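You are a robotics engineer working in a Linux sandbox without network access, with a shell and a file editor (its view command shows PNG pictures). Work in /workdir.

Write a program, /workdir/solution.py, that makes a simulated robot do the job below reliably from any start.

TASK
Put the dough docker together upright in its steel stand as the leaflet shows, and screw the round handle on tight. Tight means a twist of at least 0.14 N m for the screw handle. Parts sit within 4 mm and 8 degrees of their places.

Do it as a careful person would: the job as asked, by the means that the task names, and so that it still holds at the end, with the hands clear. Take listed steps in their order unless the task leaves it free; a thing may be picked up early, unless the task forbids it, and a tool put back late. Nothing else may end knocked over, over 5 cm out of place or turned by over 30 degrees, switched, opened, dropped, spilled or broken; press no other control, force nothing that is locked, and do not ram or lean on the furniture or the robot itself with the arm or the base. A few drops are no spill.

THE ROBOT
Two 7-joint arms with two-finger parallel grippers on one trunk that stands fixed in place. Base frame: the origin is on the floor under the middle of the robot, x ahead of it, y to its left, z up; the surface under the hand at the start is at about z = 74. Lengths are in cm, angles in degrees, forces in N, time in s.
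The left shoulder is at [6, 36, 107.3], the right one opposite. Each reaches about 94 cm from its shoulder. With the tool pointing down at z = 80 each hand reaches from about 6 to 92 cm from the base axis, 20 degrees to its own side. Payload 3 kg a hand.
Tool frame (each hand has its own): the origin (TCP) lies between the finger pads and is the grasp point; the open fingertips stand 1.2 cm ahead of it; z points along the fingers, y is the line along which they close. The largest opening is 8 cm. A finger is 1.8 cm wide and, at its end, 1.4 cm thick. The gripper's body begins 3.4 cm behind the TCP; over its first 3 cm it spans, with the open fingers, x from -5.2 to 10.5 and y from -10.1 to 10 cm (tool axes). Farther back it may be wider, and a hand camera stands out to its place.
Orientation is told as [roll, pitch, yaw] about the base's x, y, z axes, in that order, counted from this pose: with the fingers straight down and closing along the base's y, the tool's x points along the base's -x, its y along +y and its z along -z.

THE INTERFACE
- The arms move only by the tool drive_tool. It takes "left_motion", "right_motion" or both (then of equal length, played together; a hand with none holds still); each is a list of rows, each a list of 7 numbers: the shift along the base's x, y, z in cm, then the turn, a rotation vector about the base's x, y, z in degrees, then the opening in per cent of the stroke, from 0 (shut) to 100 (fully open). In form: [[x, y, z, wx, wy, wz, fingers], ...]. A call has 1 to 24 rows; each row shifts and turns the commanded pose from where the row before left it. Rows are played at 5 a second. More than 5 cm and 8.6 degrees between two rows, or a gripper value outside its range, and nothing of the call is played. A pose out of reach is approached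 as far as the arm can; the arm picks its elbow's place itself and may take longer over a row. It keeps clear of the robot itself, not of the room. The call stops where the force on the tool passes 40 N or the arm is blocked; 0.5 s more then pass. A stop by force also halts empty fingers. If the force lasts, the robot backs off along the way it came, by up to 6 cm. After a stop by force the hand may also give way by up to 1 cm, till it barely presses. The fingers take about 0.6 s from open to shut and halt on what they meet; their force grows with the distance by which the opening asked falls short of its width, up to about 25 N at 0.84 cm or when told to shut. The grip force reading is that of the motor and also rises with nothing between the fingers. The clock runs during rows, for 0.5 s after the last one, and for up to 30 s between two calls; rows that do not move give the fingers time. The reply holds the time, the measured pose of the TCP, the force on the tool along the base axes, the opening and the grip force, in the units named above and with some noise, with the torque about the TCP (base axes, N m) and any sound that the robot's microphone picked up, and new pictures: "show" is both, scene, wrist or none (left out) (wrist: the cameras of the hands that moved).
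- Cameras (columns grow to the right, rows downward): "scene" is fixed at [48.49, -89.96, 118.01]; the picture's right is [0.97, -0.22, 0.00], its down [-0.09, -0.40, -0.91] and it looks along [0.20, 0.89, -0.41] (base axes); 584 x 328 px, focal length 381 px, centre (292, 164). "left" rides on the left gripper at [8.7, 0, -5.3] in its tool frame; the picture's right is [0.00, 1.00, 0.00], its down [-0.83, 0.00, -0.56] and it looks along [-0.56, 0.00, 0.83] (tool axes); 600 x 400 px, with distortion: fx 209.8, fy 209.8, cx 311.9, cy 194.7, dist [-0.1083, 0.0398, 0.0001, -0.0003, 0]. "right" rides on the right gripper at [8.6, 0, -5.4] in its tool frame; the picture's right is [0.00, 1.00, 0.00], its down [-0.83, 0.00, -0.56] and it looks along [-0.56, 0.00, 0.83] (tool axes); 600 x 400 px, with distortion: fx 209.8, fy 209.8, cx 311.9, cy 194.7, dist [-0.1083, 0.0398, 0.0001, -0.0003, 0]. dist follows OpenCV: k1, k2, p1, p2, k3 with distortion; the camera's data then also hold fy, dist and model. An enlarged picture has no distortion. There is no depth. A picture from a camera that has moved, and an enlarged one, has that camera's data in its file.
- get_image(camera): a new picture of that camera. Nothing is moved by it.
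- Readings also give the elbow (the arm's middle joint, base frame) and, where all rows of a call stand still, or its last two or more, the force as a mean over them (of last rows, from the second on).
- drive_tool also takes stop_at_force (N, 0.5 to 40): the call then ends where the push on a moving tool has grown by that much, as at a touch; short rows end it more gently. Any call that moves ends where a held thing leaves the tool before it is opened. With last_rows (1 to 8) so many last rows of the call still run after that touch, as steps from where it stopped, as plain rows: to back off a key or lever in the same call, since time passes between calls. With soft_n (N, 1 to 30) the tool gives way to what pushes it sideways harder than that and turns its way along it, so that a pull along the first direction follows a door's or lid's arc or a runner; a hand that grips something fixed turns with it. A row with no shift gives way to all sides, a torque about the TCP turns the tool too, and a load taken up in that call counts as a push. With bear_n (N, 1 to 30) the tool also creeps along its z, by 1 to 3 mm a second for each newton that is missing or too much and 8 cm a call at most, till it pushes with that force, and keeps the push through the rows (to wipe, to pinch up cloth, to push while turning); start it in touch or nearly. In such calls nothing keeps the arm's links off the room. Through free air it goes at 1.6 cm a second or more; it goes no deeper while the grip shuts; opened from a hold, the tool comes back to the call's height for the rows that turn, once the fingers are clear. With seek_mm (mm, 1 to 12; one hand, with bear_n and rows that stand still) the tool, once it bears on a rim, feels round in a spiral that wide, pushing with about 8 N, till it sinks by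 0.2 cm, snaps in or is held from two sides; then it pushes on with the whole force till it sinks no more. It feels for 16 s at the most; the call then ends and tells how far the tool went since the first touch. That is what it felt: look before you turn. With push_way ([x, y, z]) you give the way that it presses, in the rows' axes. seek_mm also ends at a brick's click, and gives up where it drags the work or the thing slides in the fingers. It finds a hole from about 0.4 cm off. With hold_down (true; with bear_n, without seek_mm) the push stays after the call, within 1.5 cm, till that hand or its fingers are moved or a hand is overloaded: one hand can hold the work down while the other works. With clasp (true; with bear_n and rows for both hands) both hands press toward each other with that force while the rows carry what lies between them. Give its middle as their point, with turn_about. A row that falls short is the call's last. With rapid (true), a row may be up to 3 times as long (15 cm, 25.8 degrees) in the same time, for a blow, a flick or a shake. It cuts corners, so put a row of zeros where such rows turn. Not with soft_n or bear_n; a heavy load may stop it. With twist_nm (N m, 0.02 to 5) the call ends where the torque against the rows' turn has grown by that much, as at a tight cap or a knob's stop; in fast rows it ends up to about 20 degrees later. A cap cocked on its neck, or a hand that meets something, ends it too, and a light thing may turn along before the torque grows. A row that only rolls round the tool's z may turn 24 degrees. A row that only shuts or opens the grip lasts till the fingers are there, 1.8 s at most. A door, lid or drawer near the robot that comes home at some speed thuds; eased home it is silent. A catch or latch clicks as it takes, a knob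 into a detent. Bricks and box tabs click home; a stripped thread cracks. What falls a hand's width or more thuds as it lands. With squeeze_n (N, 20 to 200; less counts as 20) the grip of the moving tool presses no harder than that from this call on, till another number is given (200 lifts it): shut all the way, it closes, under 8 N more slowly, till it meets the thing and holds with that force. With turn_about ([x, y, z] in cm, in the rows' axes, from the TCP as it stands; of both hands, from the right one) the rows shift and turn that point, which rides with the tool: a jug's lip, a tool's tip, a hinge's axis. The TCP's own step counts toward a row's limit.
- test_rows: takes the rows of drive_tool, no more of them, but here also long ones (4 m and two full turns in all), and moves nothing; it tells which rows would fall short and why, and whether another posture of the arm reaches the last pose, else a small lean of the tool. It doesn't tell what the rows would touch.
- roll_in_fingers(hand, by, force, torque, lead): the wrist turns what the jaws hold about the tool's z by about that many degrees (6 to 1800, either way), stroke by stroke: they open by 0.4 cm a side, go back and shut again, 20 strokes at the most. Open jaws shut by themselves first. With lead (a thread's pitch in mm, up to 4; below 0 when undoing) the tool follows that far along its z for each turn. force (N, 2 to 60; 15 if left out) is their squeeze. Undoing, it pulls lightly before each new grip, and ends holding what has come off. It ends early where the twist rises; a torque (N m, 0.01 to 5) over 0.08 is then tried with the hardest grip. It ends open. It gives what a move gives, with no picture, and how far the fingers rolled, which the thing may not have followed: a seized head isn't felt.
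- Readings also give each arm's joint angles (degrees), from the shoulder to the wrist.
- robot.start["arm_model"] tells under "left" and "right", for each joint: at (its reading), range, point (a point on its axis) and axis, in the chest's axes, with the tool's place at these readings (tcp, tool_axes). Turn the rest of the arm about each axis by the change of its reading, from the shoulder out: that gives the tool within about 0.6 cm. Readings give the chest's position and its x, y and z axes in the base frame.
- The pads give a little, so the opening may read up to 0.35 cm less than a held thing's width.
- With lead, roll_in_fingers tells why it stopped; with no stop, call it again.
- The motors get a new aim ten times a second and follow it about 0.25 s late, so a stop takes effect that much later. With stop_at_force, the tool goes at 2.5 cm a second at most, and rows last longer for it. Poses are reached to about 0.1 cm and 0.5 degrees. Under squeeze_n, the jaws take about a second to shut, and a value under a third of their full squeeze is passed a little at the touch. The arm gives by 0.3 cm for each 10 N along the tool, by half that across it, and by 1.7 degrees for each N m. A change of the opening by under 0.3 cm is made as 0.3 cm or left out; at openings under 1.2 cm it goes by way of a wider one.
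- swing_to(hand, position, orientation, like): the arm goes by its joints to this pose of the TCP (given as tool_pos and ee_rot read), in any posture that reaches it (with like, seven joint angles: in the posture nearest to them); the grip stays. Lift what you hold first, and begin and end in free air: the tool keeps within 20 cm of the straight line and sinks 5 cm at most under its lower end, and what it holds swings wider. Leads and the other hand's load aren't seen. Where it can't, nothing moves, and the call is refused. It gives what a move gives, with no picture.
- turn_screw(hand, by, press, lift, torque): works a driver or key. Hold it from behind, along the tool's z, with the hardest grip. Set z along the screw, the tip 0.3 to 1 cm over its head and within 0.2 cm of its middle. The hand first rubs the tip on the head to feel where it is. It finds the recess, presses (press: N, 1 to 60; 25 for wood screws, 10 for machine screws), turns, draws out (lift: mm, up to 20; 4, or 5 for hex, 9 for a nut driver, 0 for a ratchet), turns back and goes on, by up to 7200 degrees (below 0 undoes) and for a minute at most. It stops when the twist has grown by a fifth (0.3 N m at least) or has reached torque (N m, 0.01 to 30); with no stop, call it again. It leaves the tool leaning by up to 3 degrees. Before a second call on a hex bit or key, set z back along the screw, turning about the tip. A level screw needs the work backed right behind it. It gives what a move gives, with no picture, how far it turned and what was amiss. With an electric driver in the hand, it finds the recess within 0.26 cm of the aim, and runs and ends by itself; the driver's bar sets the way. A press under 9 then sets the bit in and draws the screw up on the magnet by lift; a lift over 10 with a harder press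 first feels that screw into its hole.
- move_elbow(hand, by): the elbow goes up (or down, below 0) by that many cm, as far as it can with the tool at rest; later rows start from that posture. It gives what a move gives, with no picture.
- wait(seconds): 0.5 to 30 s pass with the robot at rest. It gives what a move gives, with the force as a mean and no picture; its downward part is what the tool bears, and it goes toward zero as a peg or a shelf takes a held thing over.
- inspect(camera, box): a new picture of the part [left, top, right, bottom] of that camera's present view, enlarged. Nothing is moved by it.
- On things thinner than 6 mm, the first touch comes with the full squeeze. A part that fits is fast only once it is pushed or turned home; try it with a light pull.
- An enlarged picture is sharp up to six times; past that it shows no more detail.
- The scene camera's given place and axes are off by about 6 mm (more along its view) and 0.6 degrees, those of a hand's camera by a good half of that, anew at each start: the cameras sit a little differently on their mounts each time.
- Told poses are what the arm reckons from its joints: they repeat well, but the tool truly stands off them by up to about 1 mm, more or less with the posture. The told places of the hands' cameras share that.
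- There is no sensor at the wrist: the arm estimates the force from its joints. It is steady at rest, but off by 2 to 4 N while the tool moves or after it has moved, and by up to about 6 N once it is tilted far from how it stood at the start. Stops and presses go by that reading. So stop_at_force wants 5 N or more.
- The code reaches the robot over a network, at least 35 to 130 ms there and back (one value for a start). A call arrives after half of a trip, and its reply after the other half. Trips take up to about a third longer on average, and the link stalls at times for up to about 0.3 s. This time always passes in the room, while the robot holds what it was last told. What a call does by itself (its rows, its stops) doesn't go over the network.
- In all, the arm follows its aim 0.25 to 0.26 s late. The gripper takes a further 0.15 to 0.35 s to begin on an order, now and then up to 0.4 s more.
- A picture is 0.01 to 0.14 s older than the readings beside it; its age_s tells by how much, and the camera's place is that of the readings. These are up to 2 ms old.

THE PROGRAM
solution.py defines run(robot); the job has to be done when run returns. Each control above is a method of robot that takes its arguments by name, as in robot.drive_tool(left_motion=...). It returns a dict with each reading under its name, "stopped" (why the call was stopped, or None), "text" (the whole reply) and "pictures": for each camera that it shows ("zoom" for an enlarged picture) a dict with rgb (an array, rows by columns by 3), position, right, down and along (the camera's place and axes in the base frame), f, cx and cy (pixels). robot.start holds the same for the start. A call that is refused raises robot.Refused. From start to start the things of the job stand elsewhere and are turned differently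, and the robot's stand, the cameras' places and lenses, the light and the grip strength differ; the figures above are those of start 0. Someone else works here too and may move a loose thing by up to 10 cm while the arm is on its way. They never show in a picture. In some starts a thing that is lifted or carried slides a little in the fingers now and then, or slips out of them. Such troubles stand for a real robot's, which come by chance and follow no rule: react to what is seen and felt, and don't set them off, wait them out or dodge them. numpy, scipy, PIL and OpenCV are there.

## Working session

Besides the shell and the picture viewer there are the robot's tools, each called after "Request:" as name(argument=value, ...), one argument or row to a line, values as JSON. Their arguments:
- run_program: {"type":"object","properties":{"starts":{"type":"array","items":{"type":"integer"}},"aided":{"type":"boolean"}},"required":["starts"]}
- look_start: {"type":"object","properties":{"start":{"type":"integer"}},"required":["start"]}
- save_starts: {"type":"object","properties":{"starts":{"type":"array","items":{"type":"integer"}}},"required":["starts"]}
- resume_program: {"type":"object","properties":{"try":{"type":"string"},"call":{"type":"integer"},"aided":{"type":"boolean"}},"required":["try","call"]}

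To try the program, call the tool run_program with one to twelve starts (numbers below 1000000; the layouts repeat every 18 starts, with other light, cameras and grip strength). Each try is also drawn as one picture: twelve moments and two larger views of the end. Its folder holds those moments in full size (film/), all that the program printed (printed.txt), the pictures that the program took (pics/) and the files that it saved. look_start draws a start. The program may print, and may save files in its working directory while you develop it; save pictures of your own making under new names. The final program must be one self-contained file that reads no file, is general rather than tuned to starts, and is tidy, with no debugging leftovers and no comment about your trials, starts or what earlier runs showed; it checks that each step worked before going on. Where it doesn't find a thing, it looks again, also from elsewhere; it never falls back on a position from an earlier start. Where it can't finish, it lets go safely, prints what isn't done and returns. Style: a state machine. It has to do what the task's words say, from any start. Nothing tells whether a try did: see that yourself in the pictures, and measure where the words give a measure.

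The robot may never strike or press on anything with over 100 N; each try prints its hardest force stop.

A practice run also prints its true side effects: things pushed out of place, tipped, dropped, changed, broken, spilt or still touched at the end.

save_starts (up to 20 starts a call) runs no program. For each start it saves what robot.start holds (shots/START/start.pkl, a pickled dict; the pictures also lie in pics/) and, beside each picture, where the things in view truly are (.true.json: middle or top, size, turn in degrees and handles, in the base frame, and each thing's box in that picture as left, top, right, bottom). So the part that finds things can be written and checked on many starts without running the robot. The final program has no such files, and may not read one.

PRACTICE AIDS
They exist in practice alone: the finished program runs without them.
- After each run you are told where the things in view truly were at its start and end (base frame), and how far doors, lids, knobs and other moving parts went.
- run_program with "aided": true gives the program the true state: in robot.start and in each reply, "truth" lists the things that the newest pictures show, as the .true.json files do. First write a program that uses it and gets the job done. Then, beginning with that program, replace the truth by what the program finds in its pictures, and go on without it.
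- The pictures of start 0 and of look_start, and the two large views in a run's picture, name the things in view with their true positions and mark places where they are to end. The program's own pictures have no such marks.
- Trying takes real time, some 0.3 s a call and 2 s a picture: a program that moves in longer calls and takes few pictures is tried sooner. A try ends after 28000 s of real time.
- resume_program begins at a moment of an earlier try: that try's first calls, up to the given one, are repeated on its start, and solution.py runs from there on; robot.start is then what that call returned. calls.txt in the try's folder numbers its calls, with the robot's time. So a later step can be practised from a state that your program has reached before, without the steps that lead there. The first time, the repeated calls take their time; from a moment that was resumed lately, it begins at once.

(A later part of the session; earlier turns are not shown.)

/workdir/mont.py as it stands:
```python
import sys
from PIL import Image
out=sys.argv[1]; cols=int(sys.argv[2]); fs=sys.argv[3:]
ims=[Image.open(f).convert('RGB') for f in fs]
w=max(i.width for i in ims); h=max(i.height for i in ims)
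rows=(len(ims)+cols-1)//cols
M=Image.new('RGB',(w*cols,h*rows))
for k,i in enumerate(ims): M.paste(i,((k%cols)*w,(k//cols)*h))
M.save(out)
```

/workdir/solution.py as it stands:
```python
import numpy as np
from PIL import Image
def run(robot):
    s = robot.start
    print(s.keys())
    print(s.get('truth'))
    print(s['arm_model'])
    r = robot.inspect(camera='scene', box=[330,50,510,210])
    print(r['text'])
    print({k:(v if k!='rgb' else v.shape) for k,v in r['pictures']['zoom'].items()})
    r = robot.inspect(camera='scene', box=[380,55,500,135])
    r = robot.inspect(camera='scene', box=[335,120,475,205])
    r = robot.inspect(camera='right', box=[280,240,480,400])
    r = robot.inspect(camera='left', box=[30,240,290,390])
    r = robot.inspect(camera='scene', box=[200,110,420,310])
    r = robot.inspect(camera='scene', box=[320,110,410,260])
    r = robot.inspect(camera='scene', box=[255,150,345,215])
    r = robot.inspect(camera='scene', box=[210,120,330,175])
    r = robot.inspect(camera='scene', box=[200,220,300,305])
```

View /tmp/m.png

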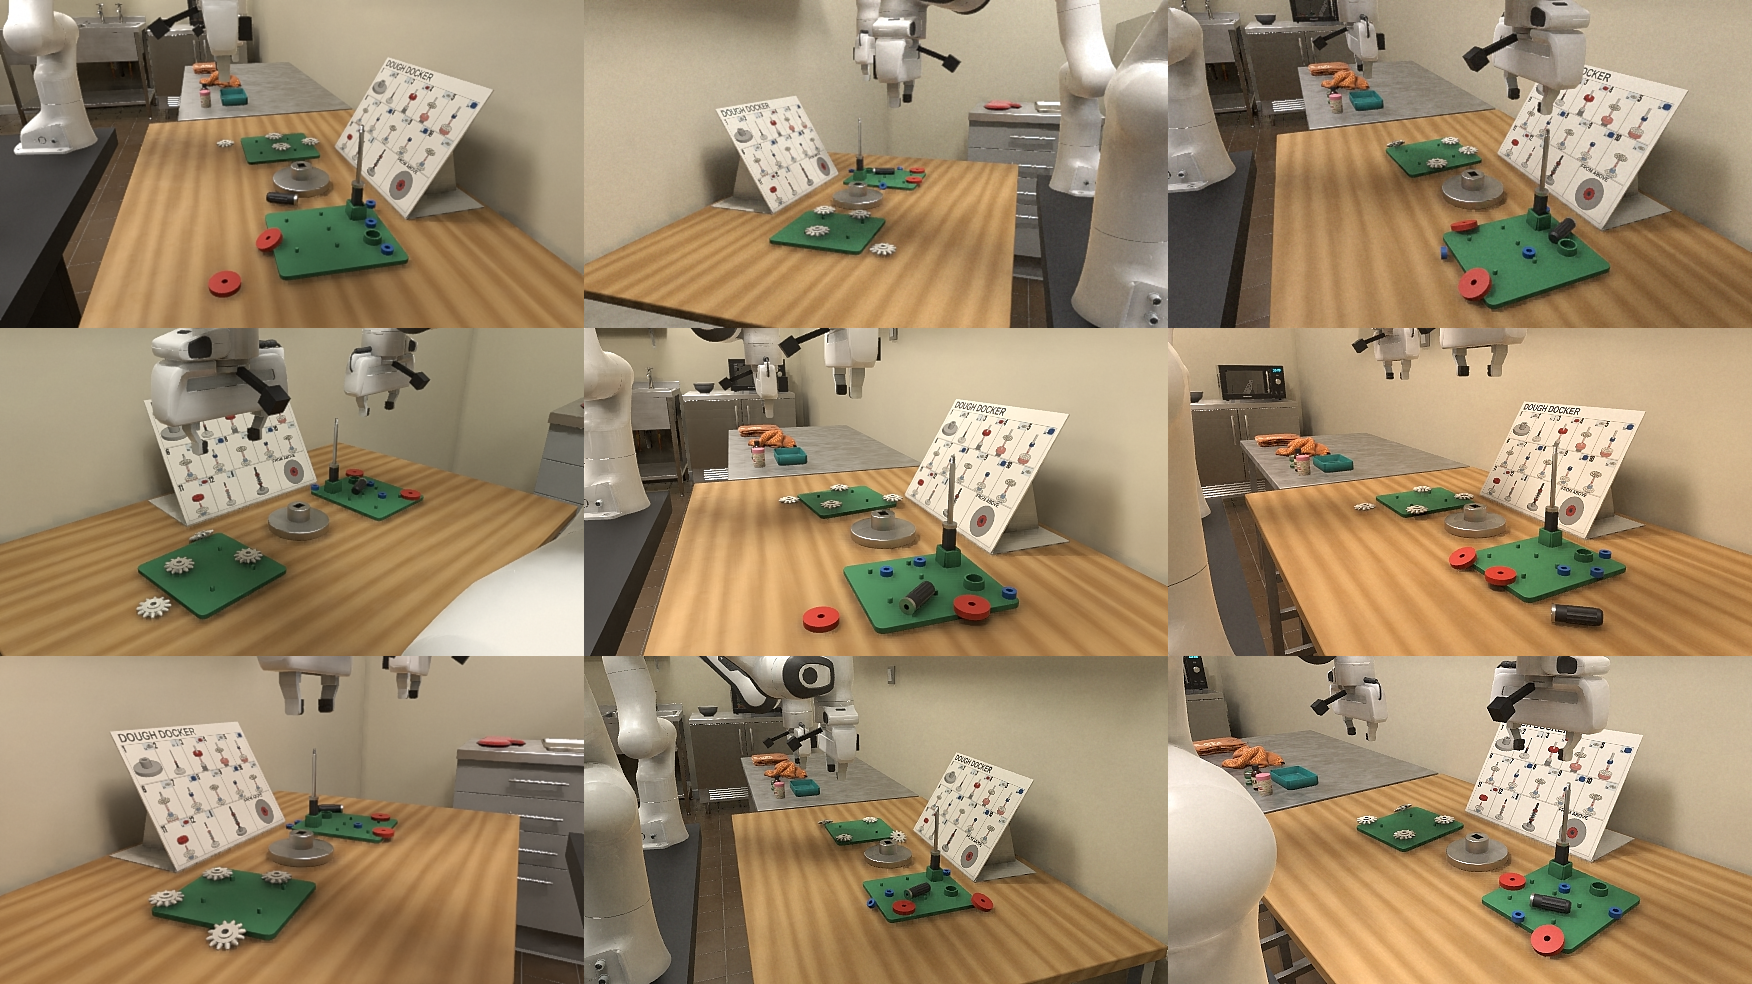

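View /tmp/m2.png

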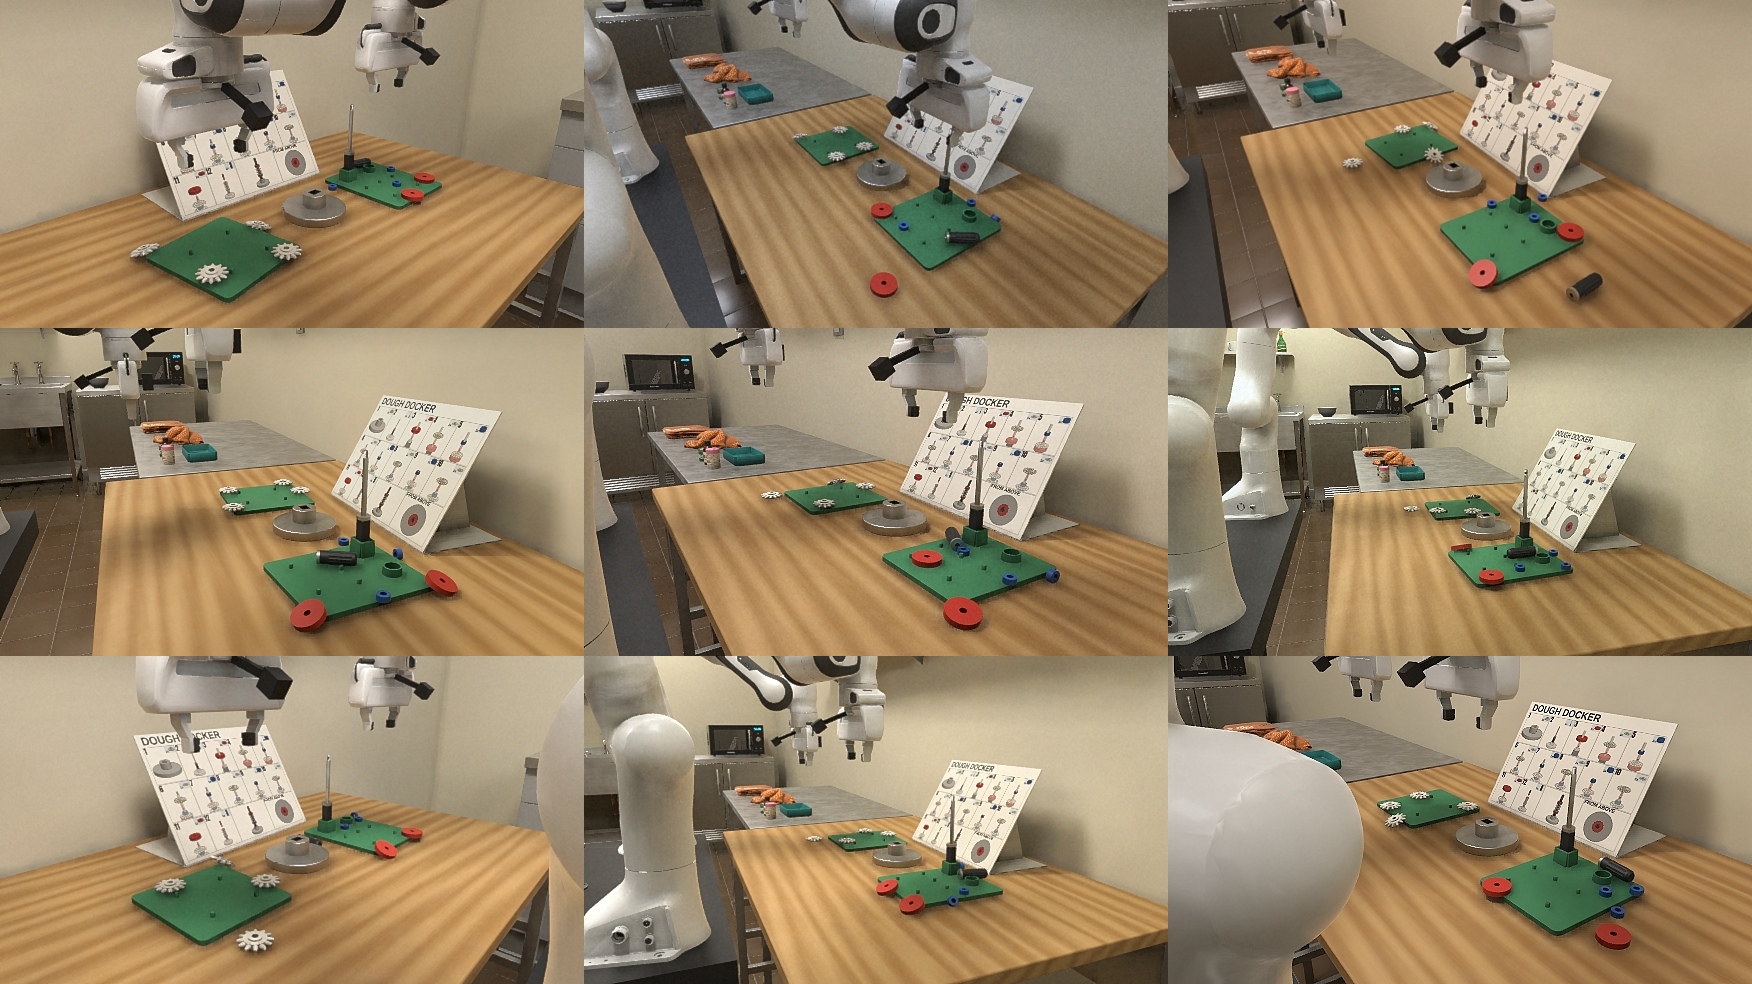

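```bash
mkdir -p /workdir/dev; cd /workdir; cat > dev/exlib.py <<'EOF'
import time, pickle
import numpy as np, cv2
from scipy.spatial.transform import Rotation as Rot
R0=np.diag([-1.,1,-1])
def rpy(r,p,y): return Rot.from_euler('xyz',[r,p,y],degrees=True).as_matrix()@R0
def Rz(a): return Rot.from_euler('z',a,degrees=True).as_matrix()
def Ry(a): return Rot.from_euler('y',a,degrees=True).as_matrix()
def Rx(a): return Rot.from_euler('x',a,degrees=True).as_matrix()
class B:
    def __init__(s,robot):
        s.r=robot; s.last=dict(robot.start); s.grip={h:min(100,robot.start[h+'_finger_gap']/8*100) for h in('left','right')}; s.log=[]
    def upd(s,r):
        s.last.update({k:v for k,v in r.items() if k!='pictures'}); return r
    def pose(s,h): return np.array(s.last[h+'_tool_pos']), rpy(*s.last[h+'_ee_rot'])
    def move(s,h,p=None,R=None,grip=None,step=4.0,astep=8.0,tail=0,**kw):
        p0,Ra=s.pose(h)
        p=p0 if p is None else np.array(p,float); R=Ra if R is None else R
        if grip is not None: s.grip[h]=grip
        w=Rot.from_matrix(R@Ra.T).as_rotvec(degrees=True); d=p-p0
        n=max(1,int(np.ceil(max(np.linalg.norm(d)/step,np.linalg.norm(w)/astep))))
        rows=[[*map(float,d/n),*map(float,w/n),s.grip[h]] for _ in range(n)]+[[0,0,0,0,0,0,s.grip[h]]]*tail
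        t=time.time()
        for i in range(0,len(rows),24):
            r=s.upd(s.r.drive_tool(**{h+'_motion':rows[i:i+24]},**kw))
            if r['stopped']: break
        p1,R1=s.pose(h)
        print(f"move {h} to {np.round(p,2)} err {np.round(p1-p,2)} aerr {np.round(Rot.from_matrix(R1@R.T).as_rotvec(degrees=True),2)} F {r[h+'_force']} gap {r[h+'_finger_gap']} gf {r[h+'_grip_force']} stop {r['stopped']} t {r['time']} real {time.time()-t:.1f} q {r[h+'_joint angles']}")
        return r
    def pic(s,cam,box=None,tag=''):
        t=time.time()
        r=s.r.inspect(camera=cam,box=[int(b) for b in box]) if box is not None else s.r.get_image(camera=cam)
        s.upd(r)
        p=r['pictures']['zoom' if box is not None else cam]
        s.log.append(dict(tag=tag,cam=cam,pic=p,state={k:v for k,v in s.last.items() if k not in('pictures','arm_model')}))
        print('pic',len(s.log)-1,cam,tag,box,p['rgb'].shape,p['f'],'real %.1f'%(time.time()-t))
        return p
    def zoom_at(s,cam,X,size,tag=''):
        if cam=='scene':
            c=s.r.start['pictures']['scene']; pos=c['position']; A=np.array([c['right'],c['down'],c['along']]); W,H=584,328; dist=np.zeros(5)
        else:
            c=s.r.start['pictures'][cam]; p,R=s.pose(cam); W,H=600,400; dist=np.array(c['dist'])
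            pos=p+R@np.array([8.7,0,-5.3]); A=(R@np.array([[0,1,0],[-.8264,0,-.563],[-.563,0,.8264]]).T).T
        x=A@(np.array(X)-pos)
        K=np.array([[c['f'],0,c['cx']],[0,c['f'],c['cy']],[0,0,1]])
        u=cv2.projectPoints(x[None],np.zeros(3),np.zeros(3),K,dist)[0].ravel()
        hh=max(size/2*c['f']/x[2],H/12); hw=hh*W/H
        u[0]=np.clip(u[0],hw,W-hw); u[1]=np.clip(u[1],hh,H-hh)
        return s.pic(cam,[u[0]-hw,u[1]-hh,u[0]+hw,u[1]+hh],tag)
    def save(s): pickle.dump(s.log,open('log.pkl','wb'))
EOF
cat dev/exlib.py > solution.py; cat >> solution.py <<'EOF'
def run(robot):
    b=B(robot)
    r=b.move('right',[62,-34,92],R0); print(r['text']); print(r.keys())
    b.move('right',[62,-34,92],R0)
    b.move('right',[62,-34,92],R0)
    b.pic('right')
    b.zoom_at('scene',[62,-34,100],28,'hand')
    b.zoom_at('scene',[62,-34,93],10,'fingers')
    b.zoom_at('right',[76.4,-26.9,94],4,'tip')
    b.zoom_at('right',[76.4,-26.9,80],7,'grip')
    b.zoom_at('scene',[76.4,-26.9,92],8,'tip')
    b.zoom_at('scene',[76.4,-26.9,80],10,'grip')
    b.zoom_at('right',[57.4,-31.8,75.6],7,'guide')
    b.move('right',[62,-34,92],R0,grip=50,tail=3)
    b.pic('right')
    b.move('right',[62,-34,92],R0,grip=0,tail=3)
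    b.pic('right')
    b.pic('right',[250,240,370,320])
    b.move('right',[62,-34,92],Rz(90)@R0,grip=100)
    b.zoom_at('scene',[62,-34,100],28,'hand')
    b.move('right',[66,-8.5,92],R0)
    b.pic('right')
    b.zoom_at('right',[69.5,-8.5,79.2],5,'socket')
    b.zoom_at('right',[63.0,-16.5,75.2],8,'handle')
    b.move('left',[53.1,22.6,83],R0)
    b.pic('left')
    b.zoom_at('left',[53.1,22.6,74.7],7,'pin')
    b.move('left',[61,22.6,84],R0)
    b.zoom_at('left',[53.1,22.6,74.7],7,'pin top')
    b.zoom_at('left',[68.5,22.2,75.9],7,'pin side')
    b.move('right',[74,-39.8,84],R0)
    b.zoom_at('right',[77.2,-39.8,75.7],4,'spacer')
    b.pic('right')
    b.save()
EOF
```

```text
(no output)
```

Request:
run_program(
  starts=[0],
  aided=true,
)

```text
start 0: the program ran to its end; ended at 20 s after 31 calls; force stops 0; side effects: none; picture: runs/003_start0/film.png
truly, at the start (base frame, cm): docker axle middle [76.4, -26.9, 85.0], turned -92.0 degrees; guide wheel middle [57.4, -31.8, 75.6], turned 12.0 degrees; pin wheel middle [78.4, 15.0, 75.9], turned 12.0 degrees; spacer middle [77.9, -31.2, 75.7], turned 56.0 degrees; pin wheel middle [53.1, 22.6, 74.7], turned 158.0 degrees; spacer middle [77.2, -39.8, 75.7], turned 6.0 degrees; pin wheel middle [68.9, 12.9, 75.9], turned 16.0 degrees; spacer middle [80.9, -24.3, 75.7], turned 114.0 degrees; pin wheel middle [68.5, 22.2, 75.9], turned 51.0 degrees; guide wheel middle [48.5, -40.6, 74.5], turned -44.0 degrees; screw handle middle [63.0, -16.5, 75.2], turned -116.0 degrees; pin wheel board middle [68.5, 15.5, 75.0], turned -90.0 degrees; axle board middle [69.2, -32.2, 76.1], turned -92.0 degrees; docker stand middle [69.5, -8.5, 76.6], turned -90.0 degrees
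truly, at the end (base frame, cm): docker axle middle [76.4, -26.9, 85.0], turned -92.0 degrees; guide wheel middle [57.4, -31.8, 75.6], turned 12.0 degrees; pin wheel middle [78.4, 15.0, 75.9], turned 12.0 degrees; spacer middle [77.9, -31.2, 75.7], turned 56.0 degrees; pin wheel middle [53.1, 22.6, 74.7], turned 158.0 degrees; spacer middle [77.2, -39.8, 75.7], turned 6.0 degrees; pin wheel middle [68.9, 12.9, 75.9], turned 16.0 degrees; spacer middle [80.9, -24.3, 75.7], turned 114.0 degrees; pin wheel middle [68.5, 22.2, 75.9], turned 51.0 degrees; guide wheel middle [48.5, -40.6, 74.5], turned -44.0 degrees; screw handle middle [63.0, -16.5, 75.2], turned -116.0 degrees; axle board middle [69.2, -32.2, 76.1], turned -92.0 degrees; pin wheel board middle [68.5, 15.5, 75.0], turned -90.0 degrees; docker stand middle [69.5, -8.5, 76.6], turned -90.0 degrees; docker leaflet middle [95.6, -8.1, 87.3], turned -89.0 degrees
0. 0.] F [0.2, 0.1, 1.6] gap 0.0 gf 19.6 stop None t 7.8 real 1.9 q [1.3, 13.9, 0.8, 124.6, -0.3, 41.5, 2.3]
pic 9 right  None (400, 600, 3) 209.8 real 1.0
pic 10 right  [250, 240, 370, 320] (396, 600, 3) 973.4 real 0.7
move right to [ 62. -34.  92.] err [-0.04 -0.15  0.02] aerr [0.1 0.1 0.1] F [1.4, 0.7, -0.7] gap 8.0 gf 0.2 stop None t 11.0 real 2.5 q [-9.3, 14.1, 11.3, 124.6, -3.9, 41.7, -85.6]
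pic 11 scene hand [np.float64(138.21830075179076), np.float64(29.05236758107644), np.float64(455.09132386988273), np.float64(207.02214768849797)] (328, 584, 3) 701.1 real 1.0
move right to [66.  -8.5 92. ] err [ 0.03  0.05 -0.03] aerr [-0.5  0.2 -0.2] F [0.6, 1.0, 1.5] gap 8.0 gf 0.1 stop None t 14.1 real 3.0 q [21.2, 29.2, 4.0, 100.6, -3.0, 50.7, 26.8]
pic 12 right  None (400, 600, 3) 209.8 real 1.0
pic 13 right socket [np.float64(262.60683530234473), np.float64(160.67158307848956), np.float64(362.60683530234473), np.float64(227.33824974515625)] (396, 600, 3) 1227.6 real 0.8
pic 14 right handle [np.float64(178.3713087979211), np.float64(82.57156746720094), np.float64(295.21989337535706), np.float64(160.4706238521582)] (396, 600, 3) 974.6 real 0.7
move left to [53.1 22.6 83. ] err [0.   0.01 0.01] aerr [ 0.  -0.1  0.1] F [1.9, 0.2, -0.4] gap 8.0 gf 0.1 stop None t 16.0 real 1.5 q [10.6, 16.5, 4.9, 139.3, -3.3, 24.2, 18.4]
pic 15 left  None (400, 600, 3) 209.8 real 1.3
pic 16 left pin [np.float64(243.51468793793362), np.float64(142.89501833820248), np.float64(380.0252056681384), np.float64(233.90203015833902)] (396, 600, 3) 897.4 real 0.7
move left to [61.  22.6 84. ] err [ 0.02 -0.06  0.  ] aerr [0.  0.  0.1] F [0.7, -0.4, 0.5] gap 8.0 gf 0.1 stop None t 17.3 real 1.0 q [9.3, 24.1, 4.3, 123.7, -3.2, 32.3, 16.0]
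pic 17 left pin top [np.float64(224.98947626042957), np.float64(13.27819450873475), np.float64(401.15600222947205), np.float64(130.72254515476305)] (396, 600, 3) 637.7 real 0.8
pic 18 left pin side [np.float64(253.68289701012674), np.float64(218.35759639333594), np.float64(362.83050888788904), np.float64(291.12267097851077)] (396, 600, 3) 1095.1 real 0.6
move right to [ 74.  -39.8  84. ] err [ 0.05 -0.04  0.03] aerr [ 0.2  0.1 -0.3] F [2.3, 1.3, 2.1] gap 8.0 gf 0.1 stop None t 19.9 real 2.8 q [-2.7, 39.8, -0.7, 95.6, 0.8, 44.6, -3.5]
pic 19 right spacer [np.float64(262.21947916192744), np.float64(186.28669562796821), np.float64(362.21947916192744), np.float64(252.9533622946349)] (396, 600, 3) 1240.8 real 0.9
pic 20 right  None (400, 600, 3) 209.8 real 0.9
```

```bash
cd /workdir; ls runs/003_start0 runs/003_start0/pics; cat runs/003_start0/printed.txt | cut -c1-400
```

```text
runs/003_start0:
calls.txt
film
film.png
log.pkl
pics
printed.txt
solution.py

runs/003_start0/pics:
000_left.json
000_left.png
000_right.json
000_right.png
000_scene.json
000_scene.png
004_right.json
004_right.png
005_zoom.json
005_zoom.png
006_zoom.json
006_zoom.png
007_zoom.json
007_zoom.png
008_zoom.json
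008_zoom.png
009_zoom.json
009_zoom.png
010_zoom.json
010_zoom.png
011_zoom.json
011_zoom.png
014_right.json
014_right.png
016_right.json
016_right.png
017_zoom.json
017_zoom.png
020_zoom.json
020_zoom.png
022_right.json
022_right.png
023_zoom.json
023_zoom.png
024_zoom.json
024_zoom.png
027_left.json
027_left.png
028_zoom.json
028_zoom.png
030_zoom.json
030_zoom.png
031_zoom.json
031_zoom.png
033_zoom.json
033_zoom.png
034_right.json
034_right.png
move right to [ 62. -34.  92.] err [ 0.04 -0.08  0.04] aerr [ 0.1  0.1 -0. ] F [-0.1, 0.7, 2.2] gap 8.0 gf 0.0 stop None t 1.8 real 1.9 q [1.2, 14.0, 0.7, 124.4, -0.1, 41.8, 2.0]
time: 1.8
left_tool_pos: [57.47, 22.85, 101.49]
left_ee_rot: [-0.1, -0.2, 0.1]
left_force: [0.5, 1.1, -0.6]
left_ft_torque: [-0.17, -0.06, 0.08]
left_finger_gap: 8.0
left_grip_force: 0.1
left_joint angles: [9.2, 0.8, 5.2, 126.4, -0.1, 52.7, 14.5]
left_elbow: [14.42, 33.89, 138.8]
right_tool_pos: [62.04, -34.08, 92.04]
right_ee_rot: [0.1, 0.1, 0.0]
right_force: [-0.1, 0.7, 2.2]
right_ft_torque: [-0.02, -0.11, 0.15]
right_finger_gap: 8.0
right_grip_force: 0.0
right_joint angles: [1.2, 14.0, 0.7, 124.4, -0.1, 41.8, 2.0]
right_elbow: [21.6, -35.6, 136.0]
right joints allow a turn about the tool's z of: [120.0, -220.0]
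chest position: [-0.01, 0.02, 107.32]
chest axes: [[1.0, 0.0, 0.0001], [0.0, 1.0, -0.0001], [-0.0001, 0.0001, 1.0]]
dict_keys(['stopped', 'text', 'time', 'left_tool_pos', 'left_ee_rot', 'left_force', 'left_ft_torque', 'left_finger_gap', 'left_grip_force', 'left_joint angles', 'left_elbow', 'right_tool_pos', 'right_ee_rot', 'right_force', 'right_ft_torque', 'right_finger_gap', 'right_grip_force', 'right_joint angles', 'right_elbow', "right joints allow a turn about the tool's z of", 'chest position', 'chest axes
move right to [ 62. -34.  92.] err [-0.06  0.05 -0.06] aerr [0. 0. 0.] F [0.4, 0.3, 1.9] gap 8.0 gf 0.1 stop None t 2.6 real 0.9 q [1.4, 13.9, 0.8, 124.7, -0.3, 41.4, 2.3]
move right to [ 62. -34.  92.] err [ 0.01 -0.09  0.05] aerr [0. 0. 0.] F [0.1, 0.5, 1.7] gap 8.0 gf 0.0 stop None t 3.4 real 0.8 q [1.2, 13.9, 0.7, 124.6, -0.2, 41.6, 2.1]
pic 0 right  None (400, 600, 3) 209.8 real 1.0
pic 1 scene hand [np.float64(138.21830075179076), np.float64(29.05236758107644), np.float64(455.09132386988273), np.float64(207.02214768849797)] (328, 584, 3) 701.1 real 0.7
pic 2 scene fingers [np.float64(242.44988175472548), np.float64(128.5243439703042), np.float64(350.4331541719351), np.float64(189.17248327312052)] (328, 584, 3) 2046.4 real 0.6
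pic 3 right tip [np.float64(350.4291800883921), np.float64(333.33333333333337), np.float64(450.4291800883921), np.float64(400.0)] (396, 600, 3) 1081.2 real 0.7
pic 4 right grip [np.float64(316.0305894893297), np.float64(231.50340943508812), np.float64(416.0305894893297), np.float64(298.1700761017548)] (396, 600, 3) 1154.0 real 0.7
pic 5 scene tip [np.float64(312.69656096462427), np.float64(115.12958807650283), np.float64(410.02989429795764), np.float64(169.7962547431695)] (328, 584, 3) 2267.9 real 0.5
pic 6 scene grip [np.float64(308.2745888782576), np.float64(170.3515186048252), np.float64(405.60792221159096), np.float64(225.0181852714919)] (328, 584, 3) 2269.6 real 0.5
pic 7 right guide [np.float64(280.77303220853065), np.float64(68.65177290653438), np.float64(389.4140601383837), np.float64(141.0791248597698)] (396, 600, 3) 1051.8 real 0.6
move right to [ 62. -34.  92.] err [-0.02  0.06 -0.02] aerr [0. 0. 0.] F [0.2, 0.1, 1.5] gap 4.0 gf 0.2 stop None t 5.7 real 1.4 q [1.3, 13.9, 0.8, 124.6, -0.3, 41.5, 2.3]
pic 8 right  None (400, 600, 3) 209.8 real 1.2
move right to [ 62. -34.  92.] err [-0.02  0.06 -0.02] aerr [0. 0. 0.] F [0.2, 0.1, 1.6] gap 0.0 gf 19.6 stop None t 7.8 real 1.9 q [1.3, 13.9, 0.8, 124.6, -0.3, 41.5, 2.3]
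pic 9 right  None (400, 600, 3) 209.8 real 1.0
pic 10 right  [250, 240, 370, 320] (396, 600, 3) 973.4 real 0.7
move right to [ 62. -34.  92.] err [-0.04 -0.15  0.02] aerr [0.1 0.1 0.1] F [1.4, 0.7, -0.7] gap 8.0 gf 0.2 stop None t 11.0 real 2.5 q [-9.3, 14.1, 11.3, 124.6, -3.9, 41.7, -85.6]
pic 11 scene hand [np.float64(138.21830075179076), np.float64(29.05236758107644), np.float64(455.09132386988273), np.float64(207.02214768849797)] (328, 584, 3) 701.1 real 1.0
move right to [66.  -8.5 92. ] err [ 0.03  0.05 -0.03] aerr [-0.5  0.2 -0.2] F [0.6, 1.0, 1.5] gap 8.0 gf 0.1 stop None t 14.1 real 3.0 q [21.2, 29.2, 4.0, 100.6, -3.0, 50.7, 26.8]
pic 12 right  None (400, 600, 3) 209.8 real 1.0
pic 13 right socket [np.float64(262.60683530234473), np.float64(160.67158307848956), np.float64(362.60683530234473), np.float64(227.33824974515625)] (396, 600, 3) 1227.6 real 0.8
pic 14 right handle [np.float64(178.3713087979211), np.float64(82.57156746720094), np.float64(295.21989337535706), np.float64(160.4706238521582)] (396, 600, 3) 974.6 real 0.7
move left to [53.1 22.6 83. ] err [0.   0.01 0.01] aerr [ 0.  -0.1  0.1] F [1.9, 0.2, -0.4] gap 8.0 gf 0.1 stop None t 16.0 real 1.5 q [10.6, 16.5, 4.9, 139.3, -3.3, 24.2, 18.4]
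pic 15 left  None (400, 600, 3) 209.8 real 1.3
pic 16 left pin [np.float64(243.51468793793362), np.float64(142.89501833820248), np.float64(380.0252056681384), np.float64(233.90203015833902)] (396, 600, 3) 897.4 real 0.7
move left to [61.  22.6 84. ] err [ 0.02 -0.06  0.  ] aerr [0.  0.  0.1] F [0.7, -0.4, 0.5] gap 8.0 gf 0.1 stop None t 17.3 real 1.0 q [9.3, 24.1, 4.3, 123.7, -3.2, 32.3, 16.0]
pic 17 left pin top [np.float64(224.98947626042957), np.float64(13.27819450873475), np.float64(401.15600222947205), np.float64(130.72254515476305)] (396, 600, 3) 637.7 real 0.8
pic 18 left pin side [np.float64(253.68289701012674), np.float64(218.35759639333594), np.float64(362.83050888788904), np.float64(291.12267097851077)] (396, 600, 3) 1095.1 real 0.6
move right to [ 74.  -39.8  84. ] err [ 0.05 -0.04  0.03] aerr [ 0.2  0.1 -0.3] F [2.3, 1.3, 2.1] gap 8.0 gf 0.1 stop None t 19.9 real 2.8 q [-2.7, 39.8, -0.7, 95.6, 0.8, 44.6, -3.5]
pic 19 right spacer [np.float64(262.21947916192744), np.float64(186.28669562796821), np.float64(362.21947916192744), np.float64(252.9533622946349)] (396, 600, 3) 1240.8 real 0.9
pic 20 right  None (400, 600, 3) 209.8 real 0.9
```

```bash
cd /workdir/runs/003_start0/pics; python3 /workdir/mont.py /tmp/m.png 3 004_right.png 005_zoom.png 006_zoom.png 007_zoom.png 008_zoom.png 009_zoom.png 010_zoom.png 011_zoom.png 014_right.png; python3 /workdir/mont.py /tmp/m2.png 3 016_right.png 017_zoom.png 020_zoom.png 023_zoom.png 024_zoom.png 028_zoom.png 030_zoom.png 031_zoom.png 033_zoom.png; cat 023_zoom.json
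```

```text
{"position": [57.34, -8.38, 97.28], "right": [0.0005, 1.0, -0.0063], "down": [0.8284, 0.0031, 0.5602], "along": [0.5602, -0.0055, -0.8283], "f": 1227.6, "cx": 298.9, "cy": 204.7, "age_s": 0.102}
```

View /tmp/m.png

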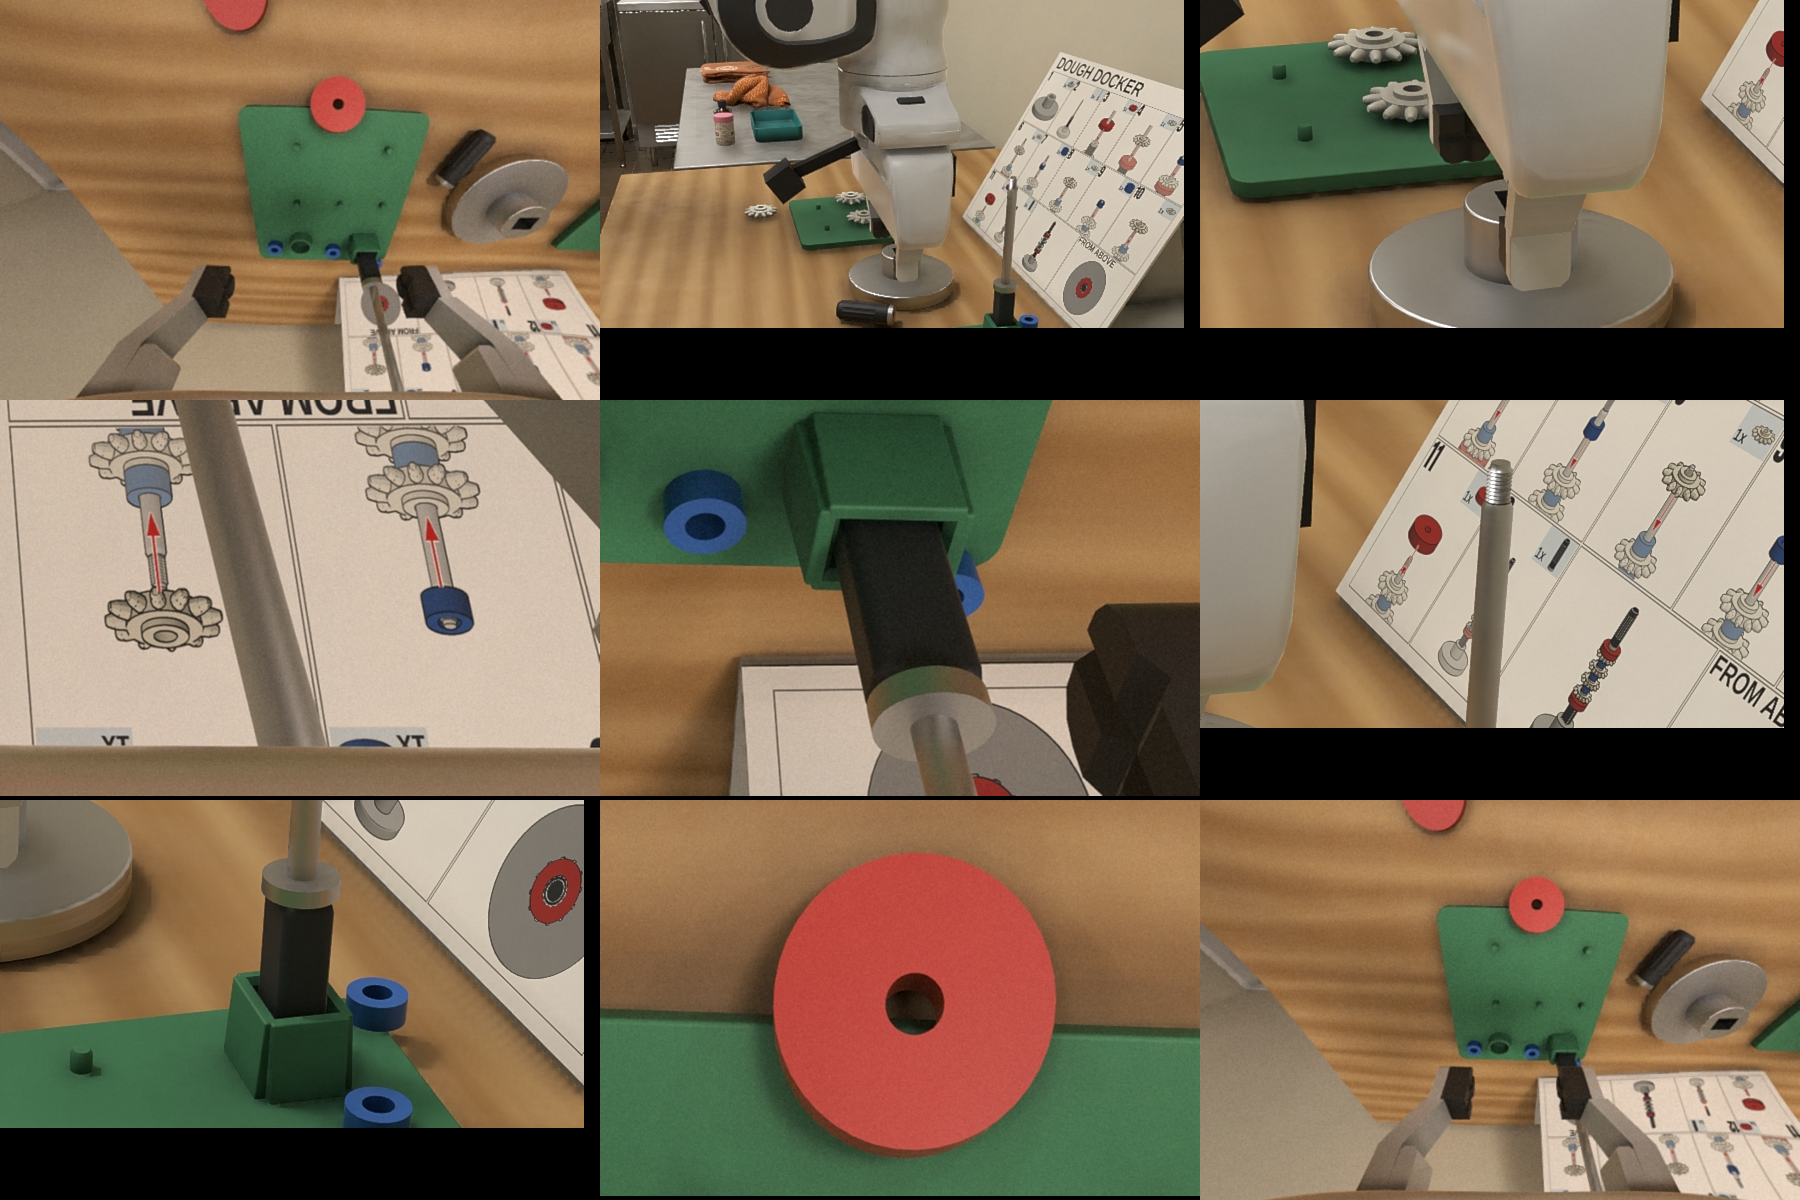

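View /tmp/m2.png

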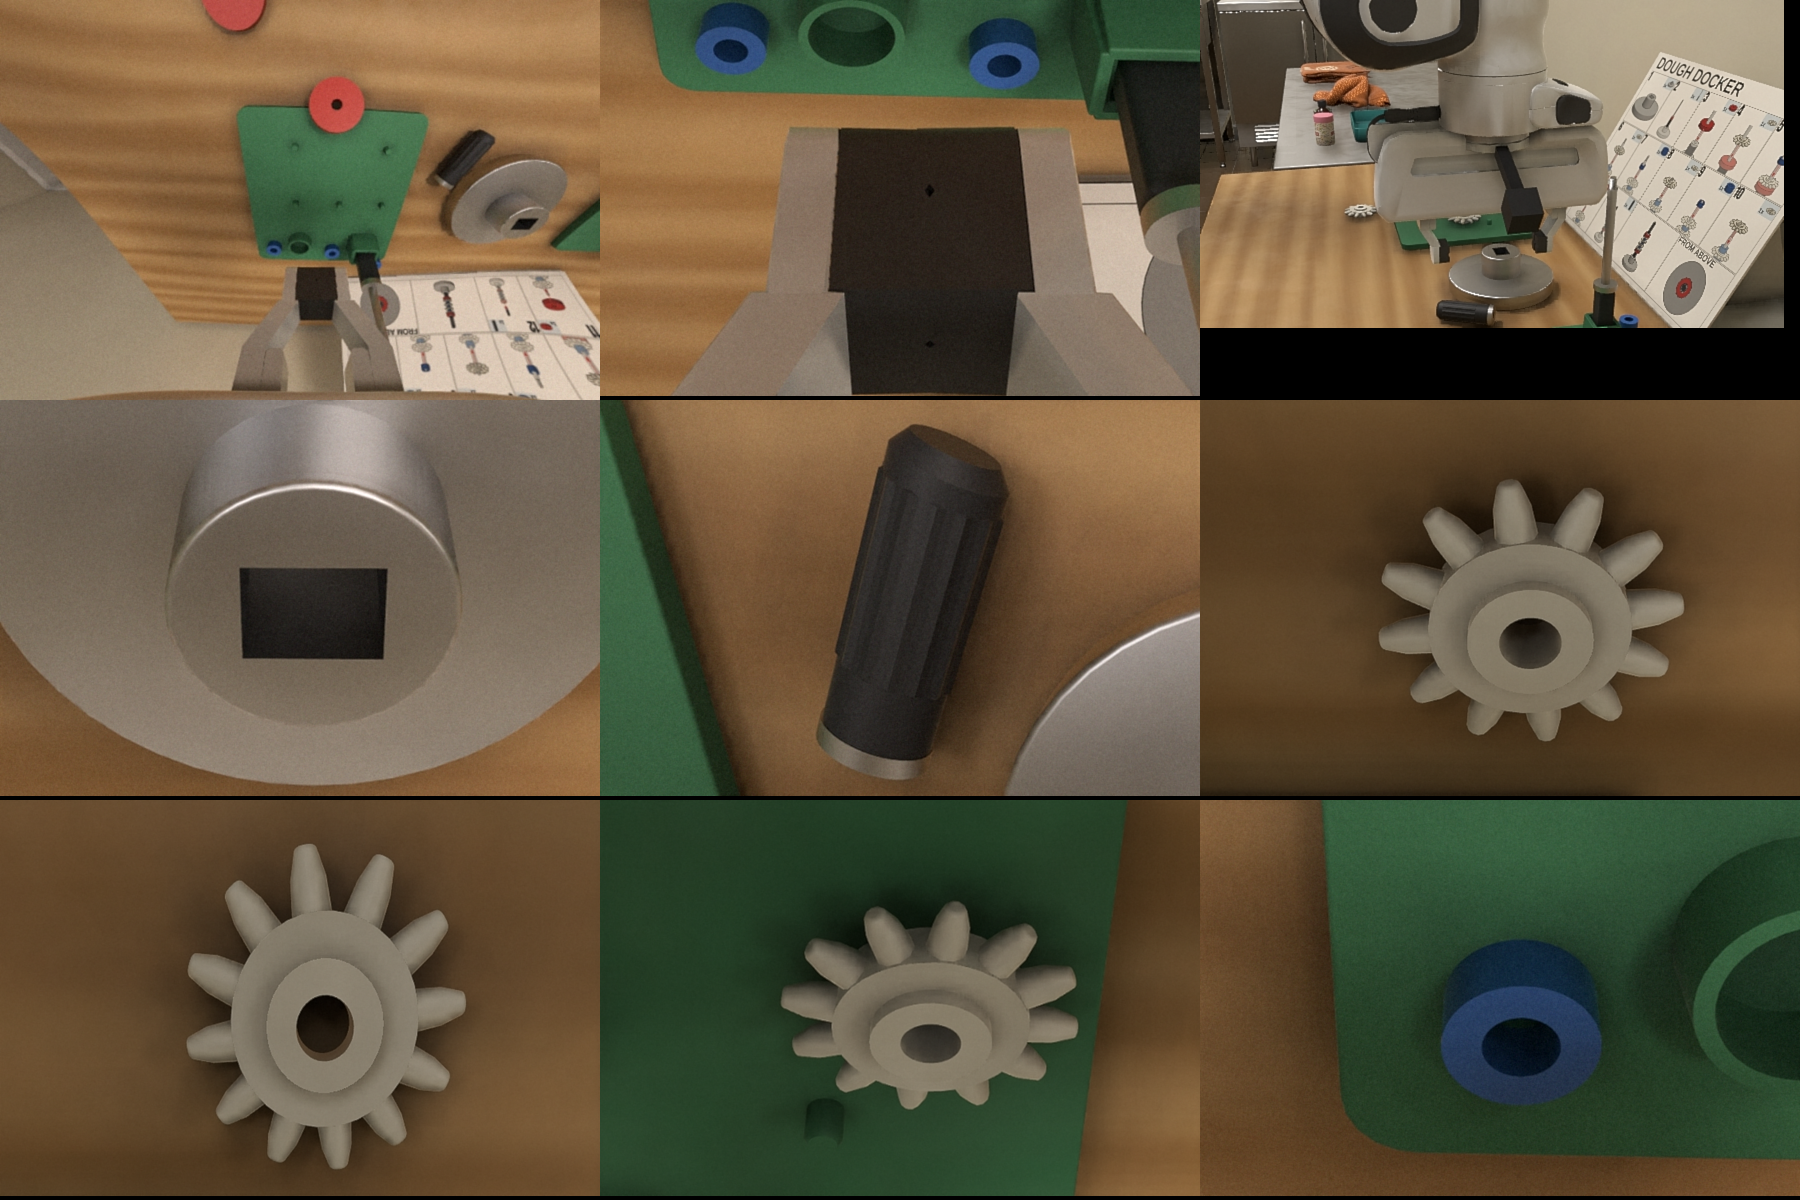

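```bash
cd /workdir; python3 - <<'EOF'
s=open('dev/exlib.py').read()
s=s.replace("        print('pic',len(s.log)-1,cam,tag,box,p['rgb'].shape,p['f'],'real %.1f'%(time.time()-t))\n","")
s=s.replace("""        print(f"move {h}""","""        s.say(f"move {h}""")
s=s.replace("    def upd(s,r):","    def say(s,*a):\n        with open('log.txt','a') as f: print(*a,file=f)\n    def upd(s,r):")
open('dev/exlib.py','w').write(s)
EOF
cat dev/exlib.py > solution.py; cat >> solution.py <<'EOF'
def truth(robot,name): return [t for t in robot.start['truth'] if t['name']==name]
def fingers(b,h):
    for g in (100,75,50,25,0):
        b.move(h,grip=g,tail=5)
        for sgn in ((-1,1) if g else (0,)):
            p,R=b.pose(h)
            b.zoom_at(h,p+R@np.array([0.3,sgn*(g*0.04+0.6),0.2]),2,f'finger {g} {sgn}')
    b.move(h,grip=100,tail=2)
def run(robot):
    b=B(robot)
    S=np.array(truth(robot,'docker stand')[0]['centre']); S[2]=79.2
    b.move('left',[42,30,84],R0); b.move('right',[40,-30,84],R0)
    for h in ('left','right'): fingers(b,h)
    b.move('left',[42,34,100],R0); b.move('right',[40,-34,100],R0)
    for h,sg in (('left',1),('right',-1)):
        for yaw,pit,rol,d in [(0,0,0,15),(0,0,0,24),(0,18,0,16),(0,-18,0,18),(sg*-60,0,0,16),(sg*60,0,0,16),(0,0,18,16),(0,0,-18,16)]:
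            R=Rz(yaw)@Ry(pit)@Rx(rol)@R0
            if h=='right' and yaw: d=28
            cam=S-d*(R@np.array([-.563,0,.8264])); p=cam-R@np.array([8.7,0,-5.3])
            if h=='right' and yaw==60: p[2]=max(p[2],100)
            b.move(h,p,R,tail=3)
            b.zoom_at(h,S,4,'socket')
        b.move(h,[42,sg*34,100],R0)
    # controller
    h='right'
    def rd(r): b.say(r['time'],r[h+'_tool_pos'],r[h+'_ee_rot'],r[h+'_force'],r[h+'_ft_torque'])
    rd(b.move(h,[60,-10,100],R0))
    for i in range(4): rd(b.upd(robot.wait(seconds=0.5)))
    for d in ([.03,0,0],[.03,0,0],[.03,0,0],[-.03,0,0],[-.03,0,0],[-.03,0,0],[0,.03,0],[0,.03,0],[0,.03,0],[0,-.03,0],[0,-.03,0],[0,-.03,0],[0,0,-1],[0,0,-1],[0,0,1],[0,0,1]):
        b.say(d); rd(b.upd(robot.drive_tool(right_motion=[d+[0,0,0,100]])))
    b.save()
EOF
```

```text
(no output)
```

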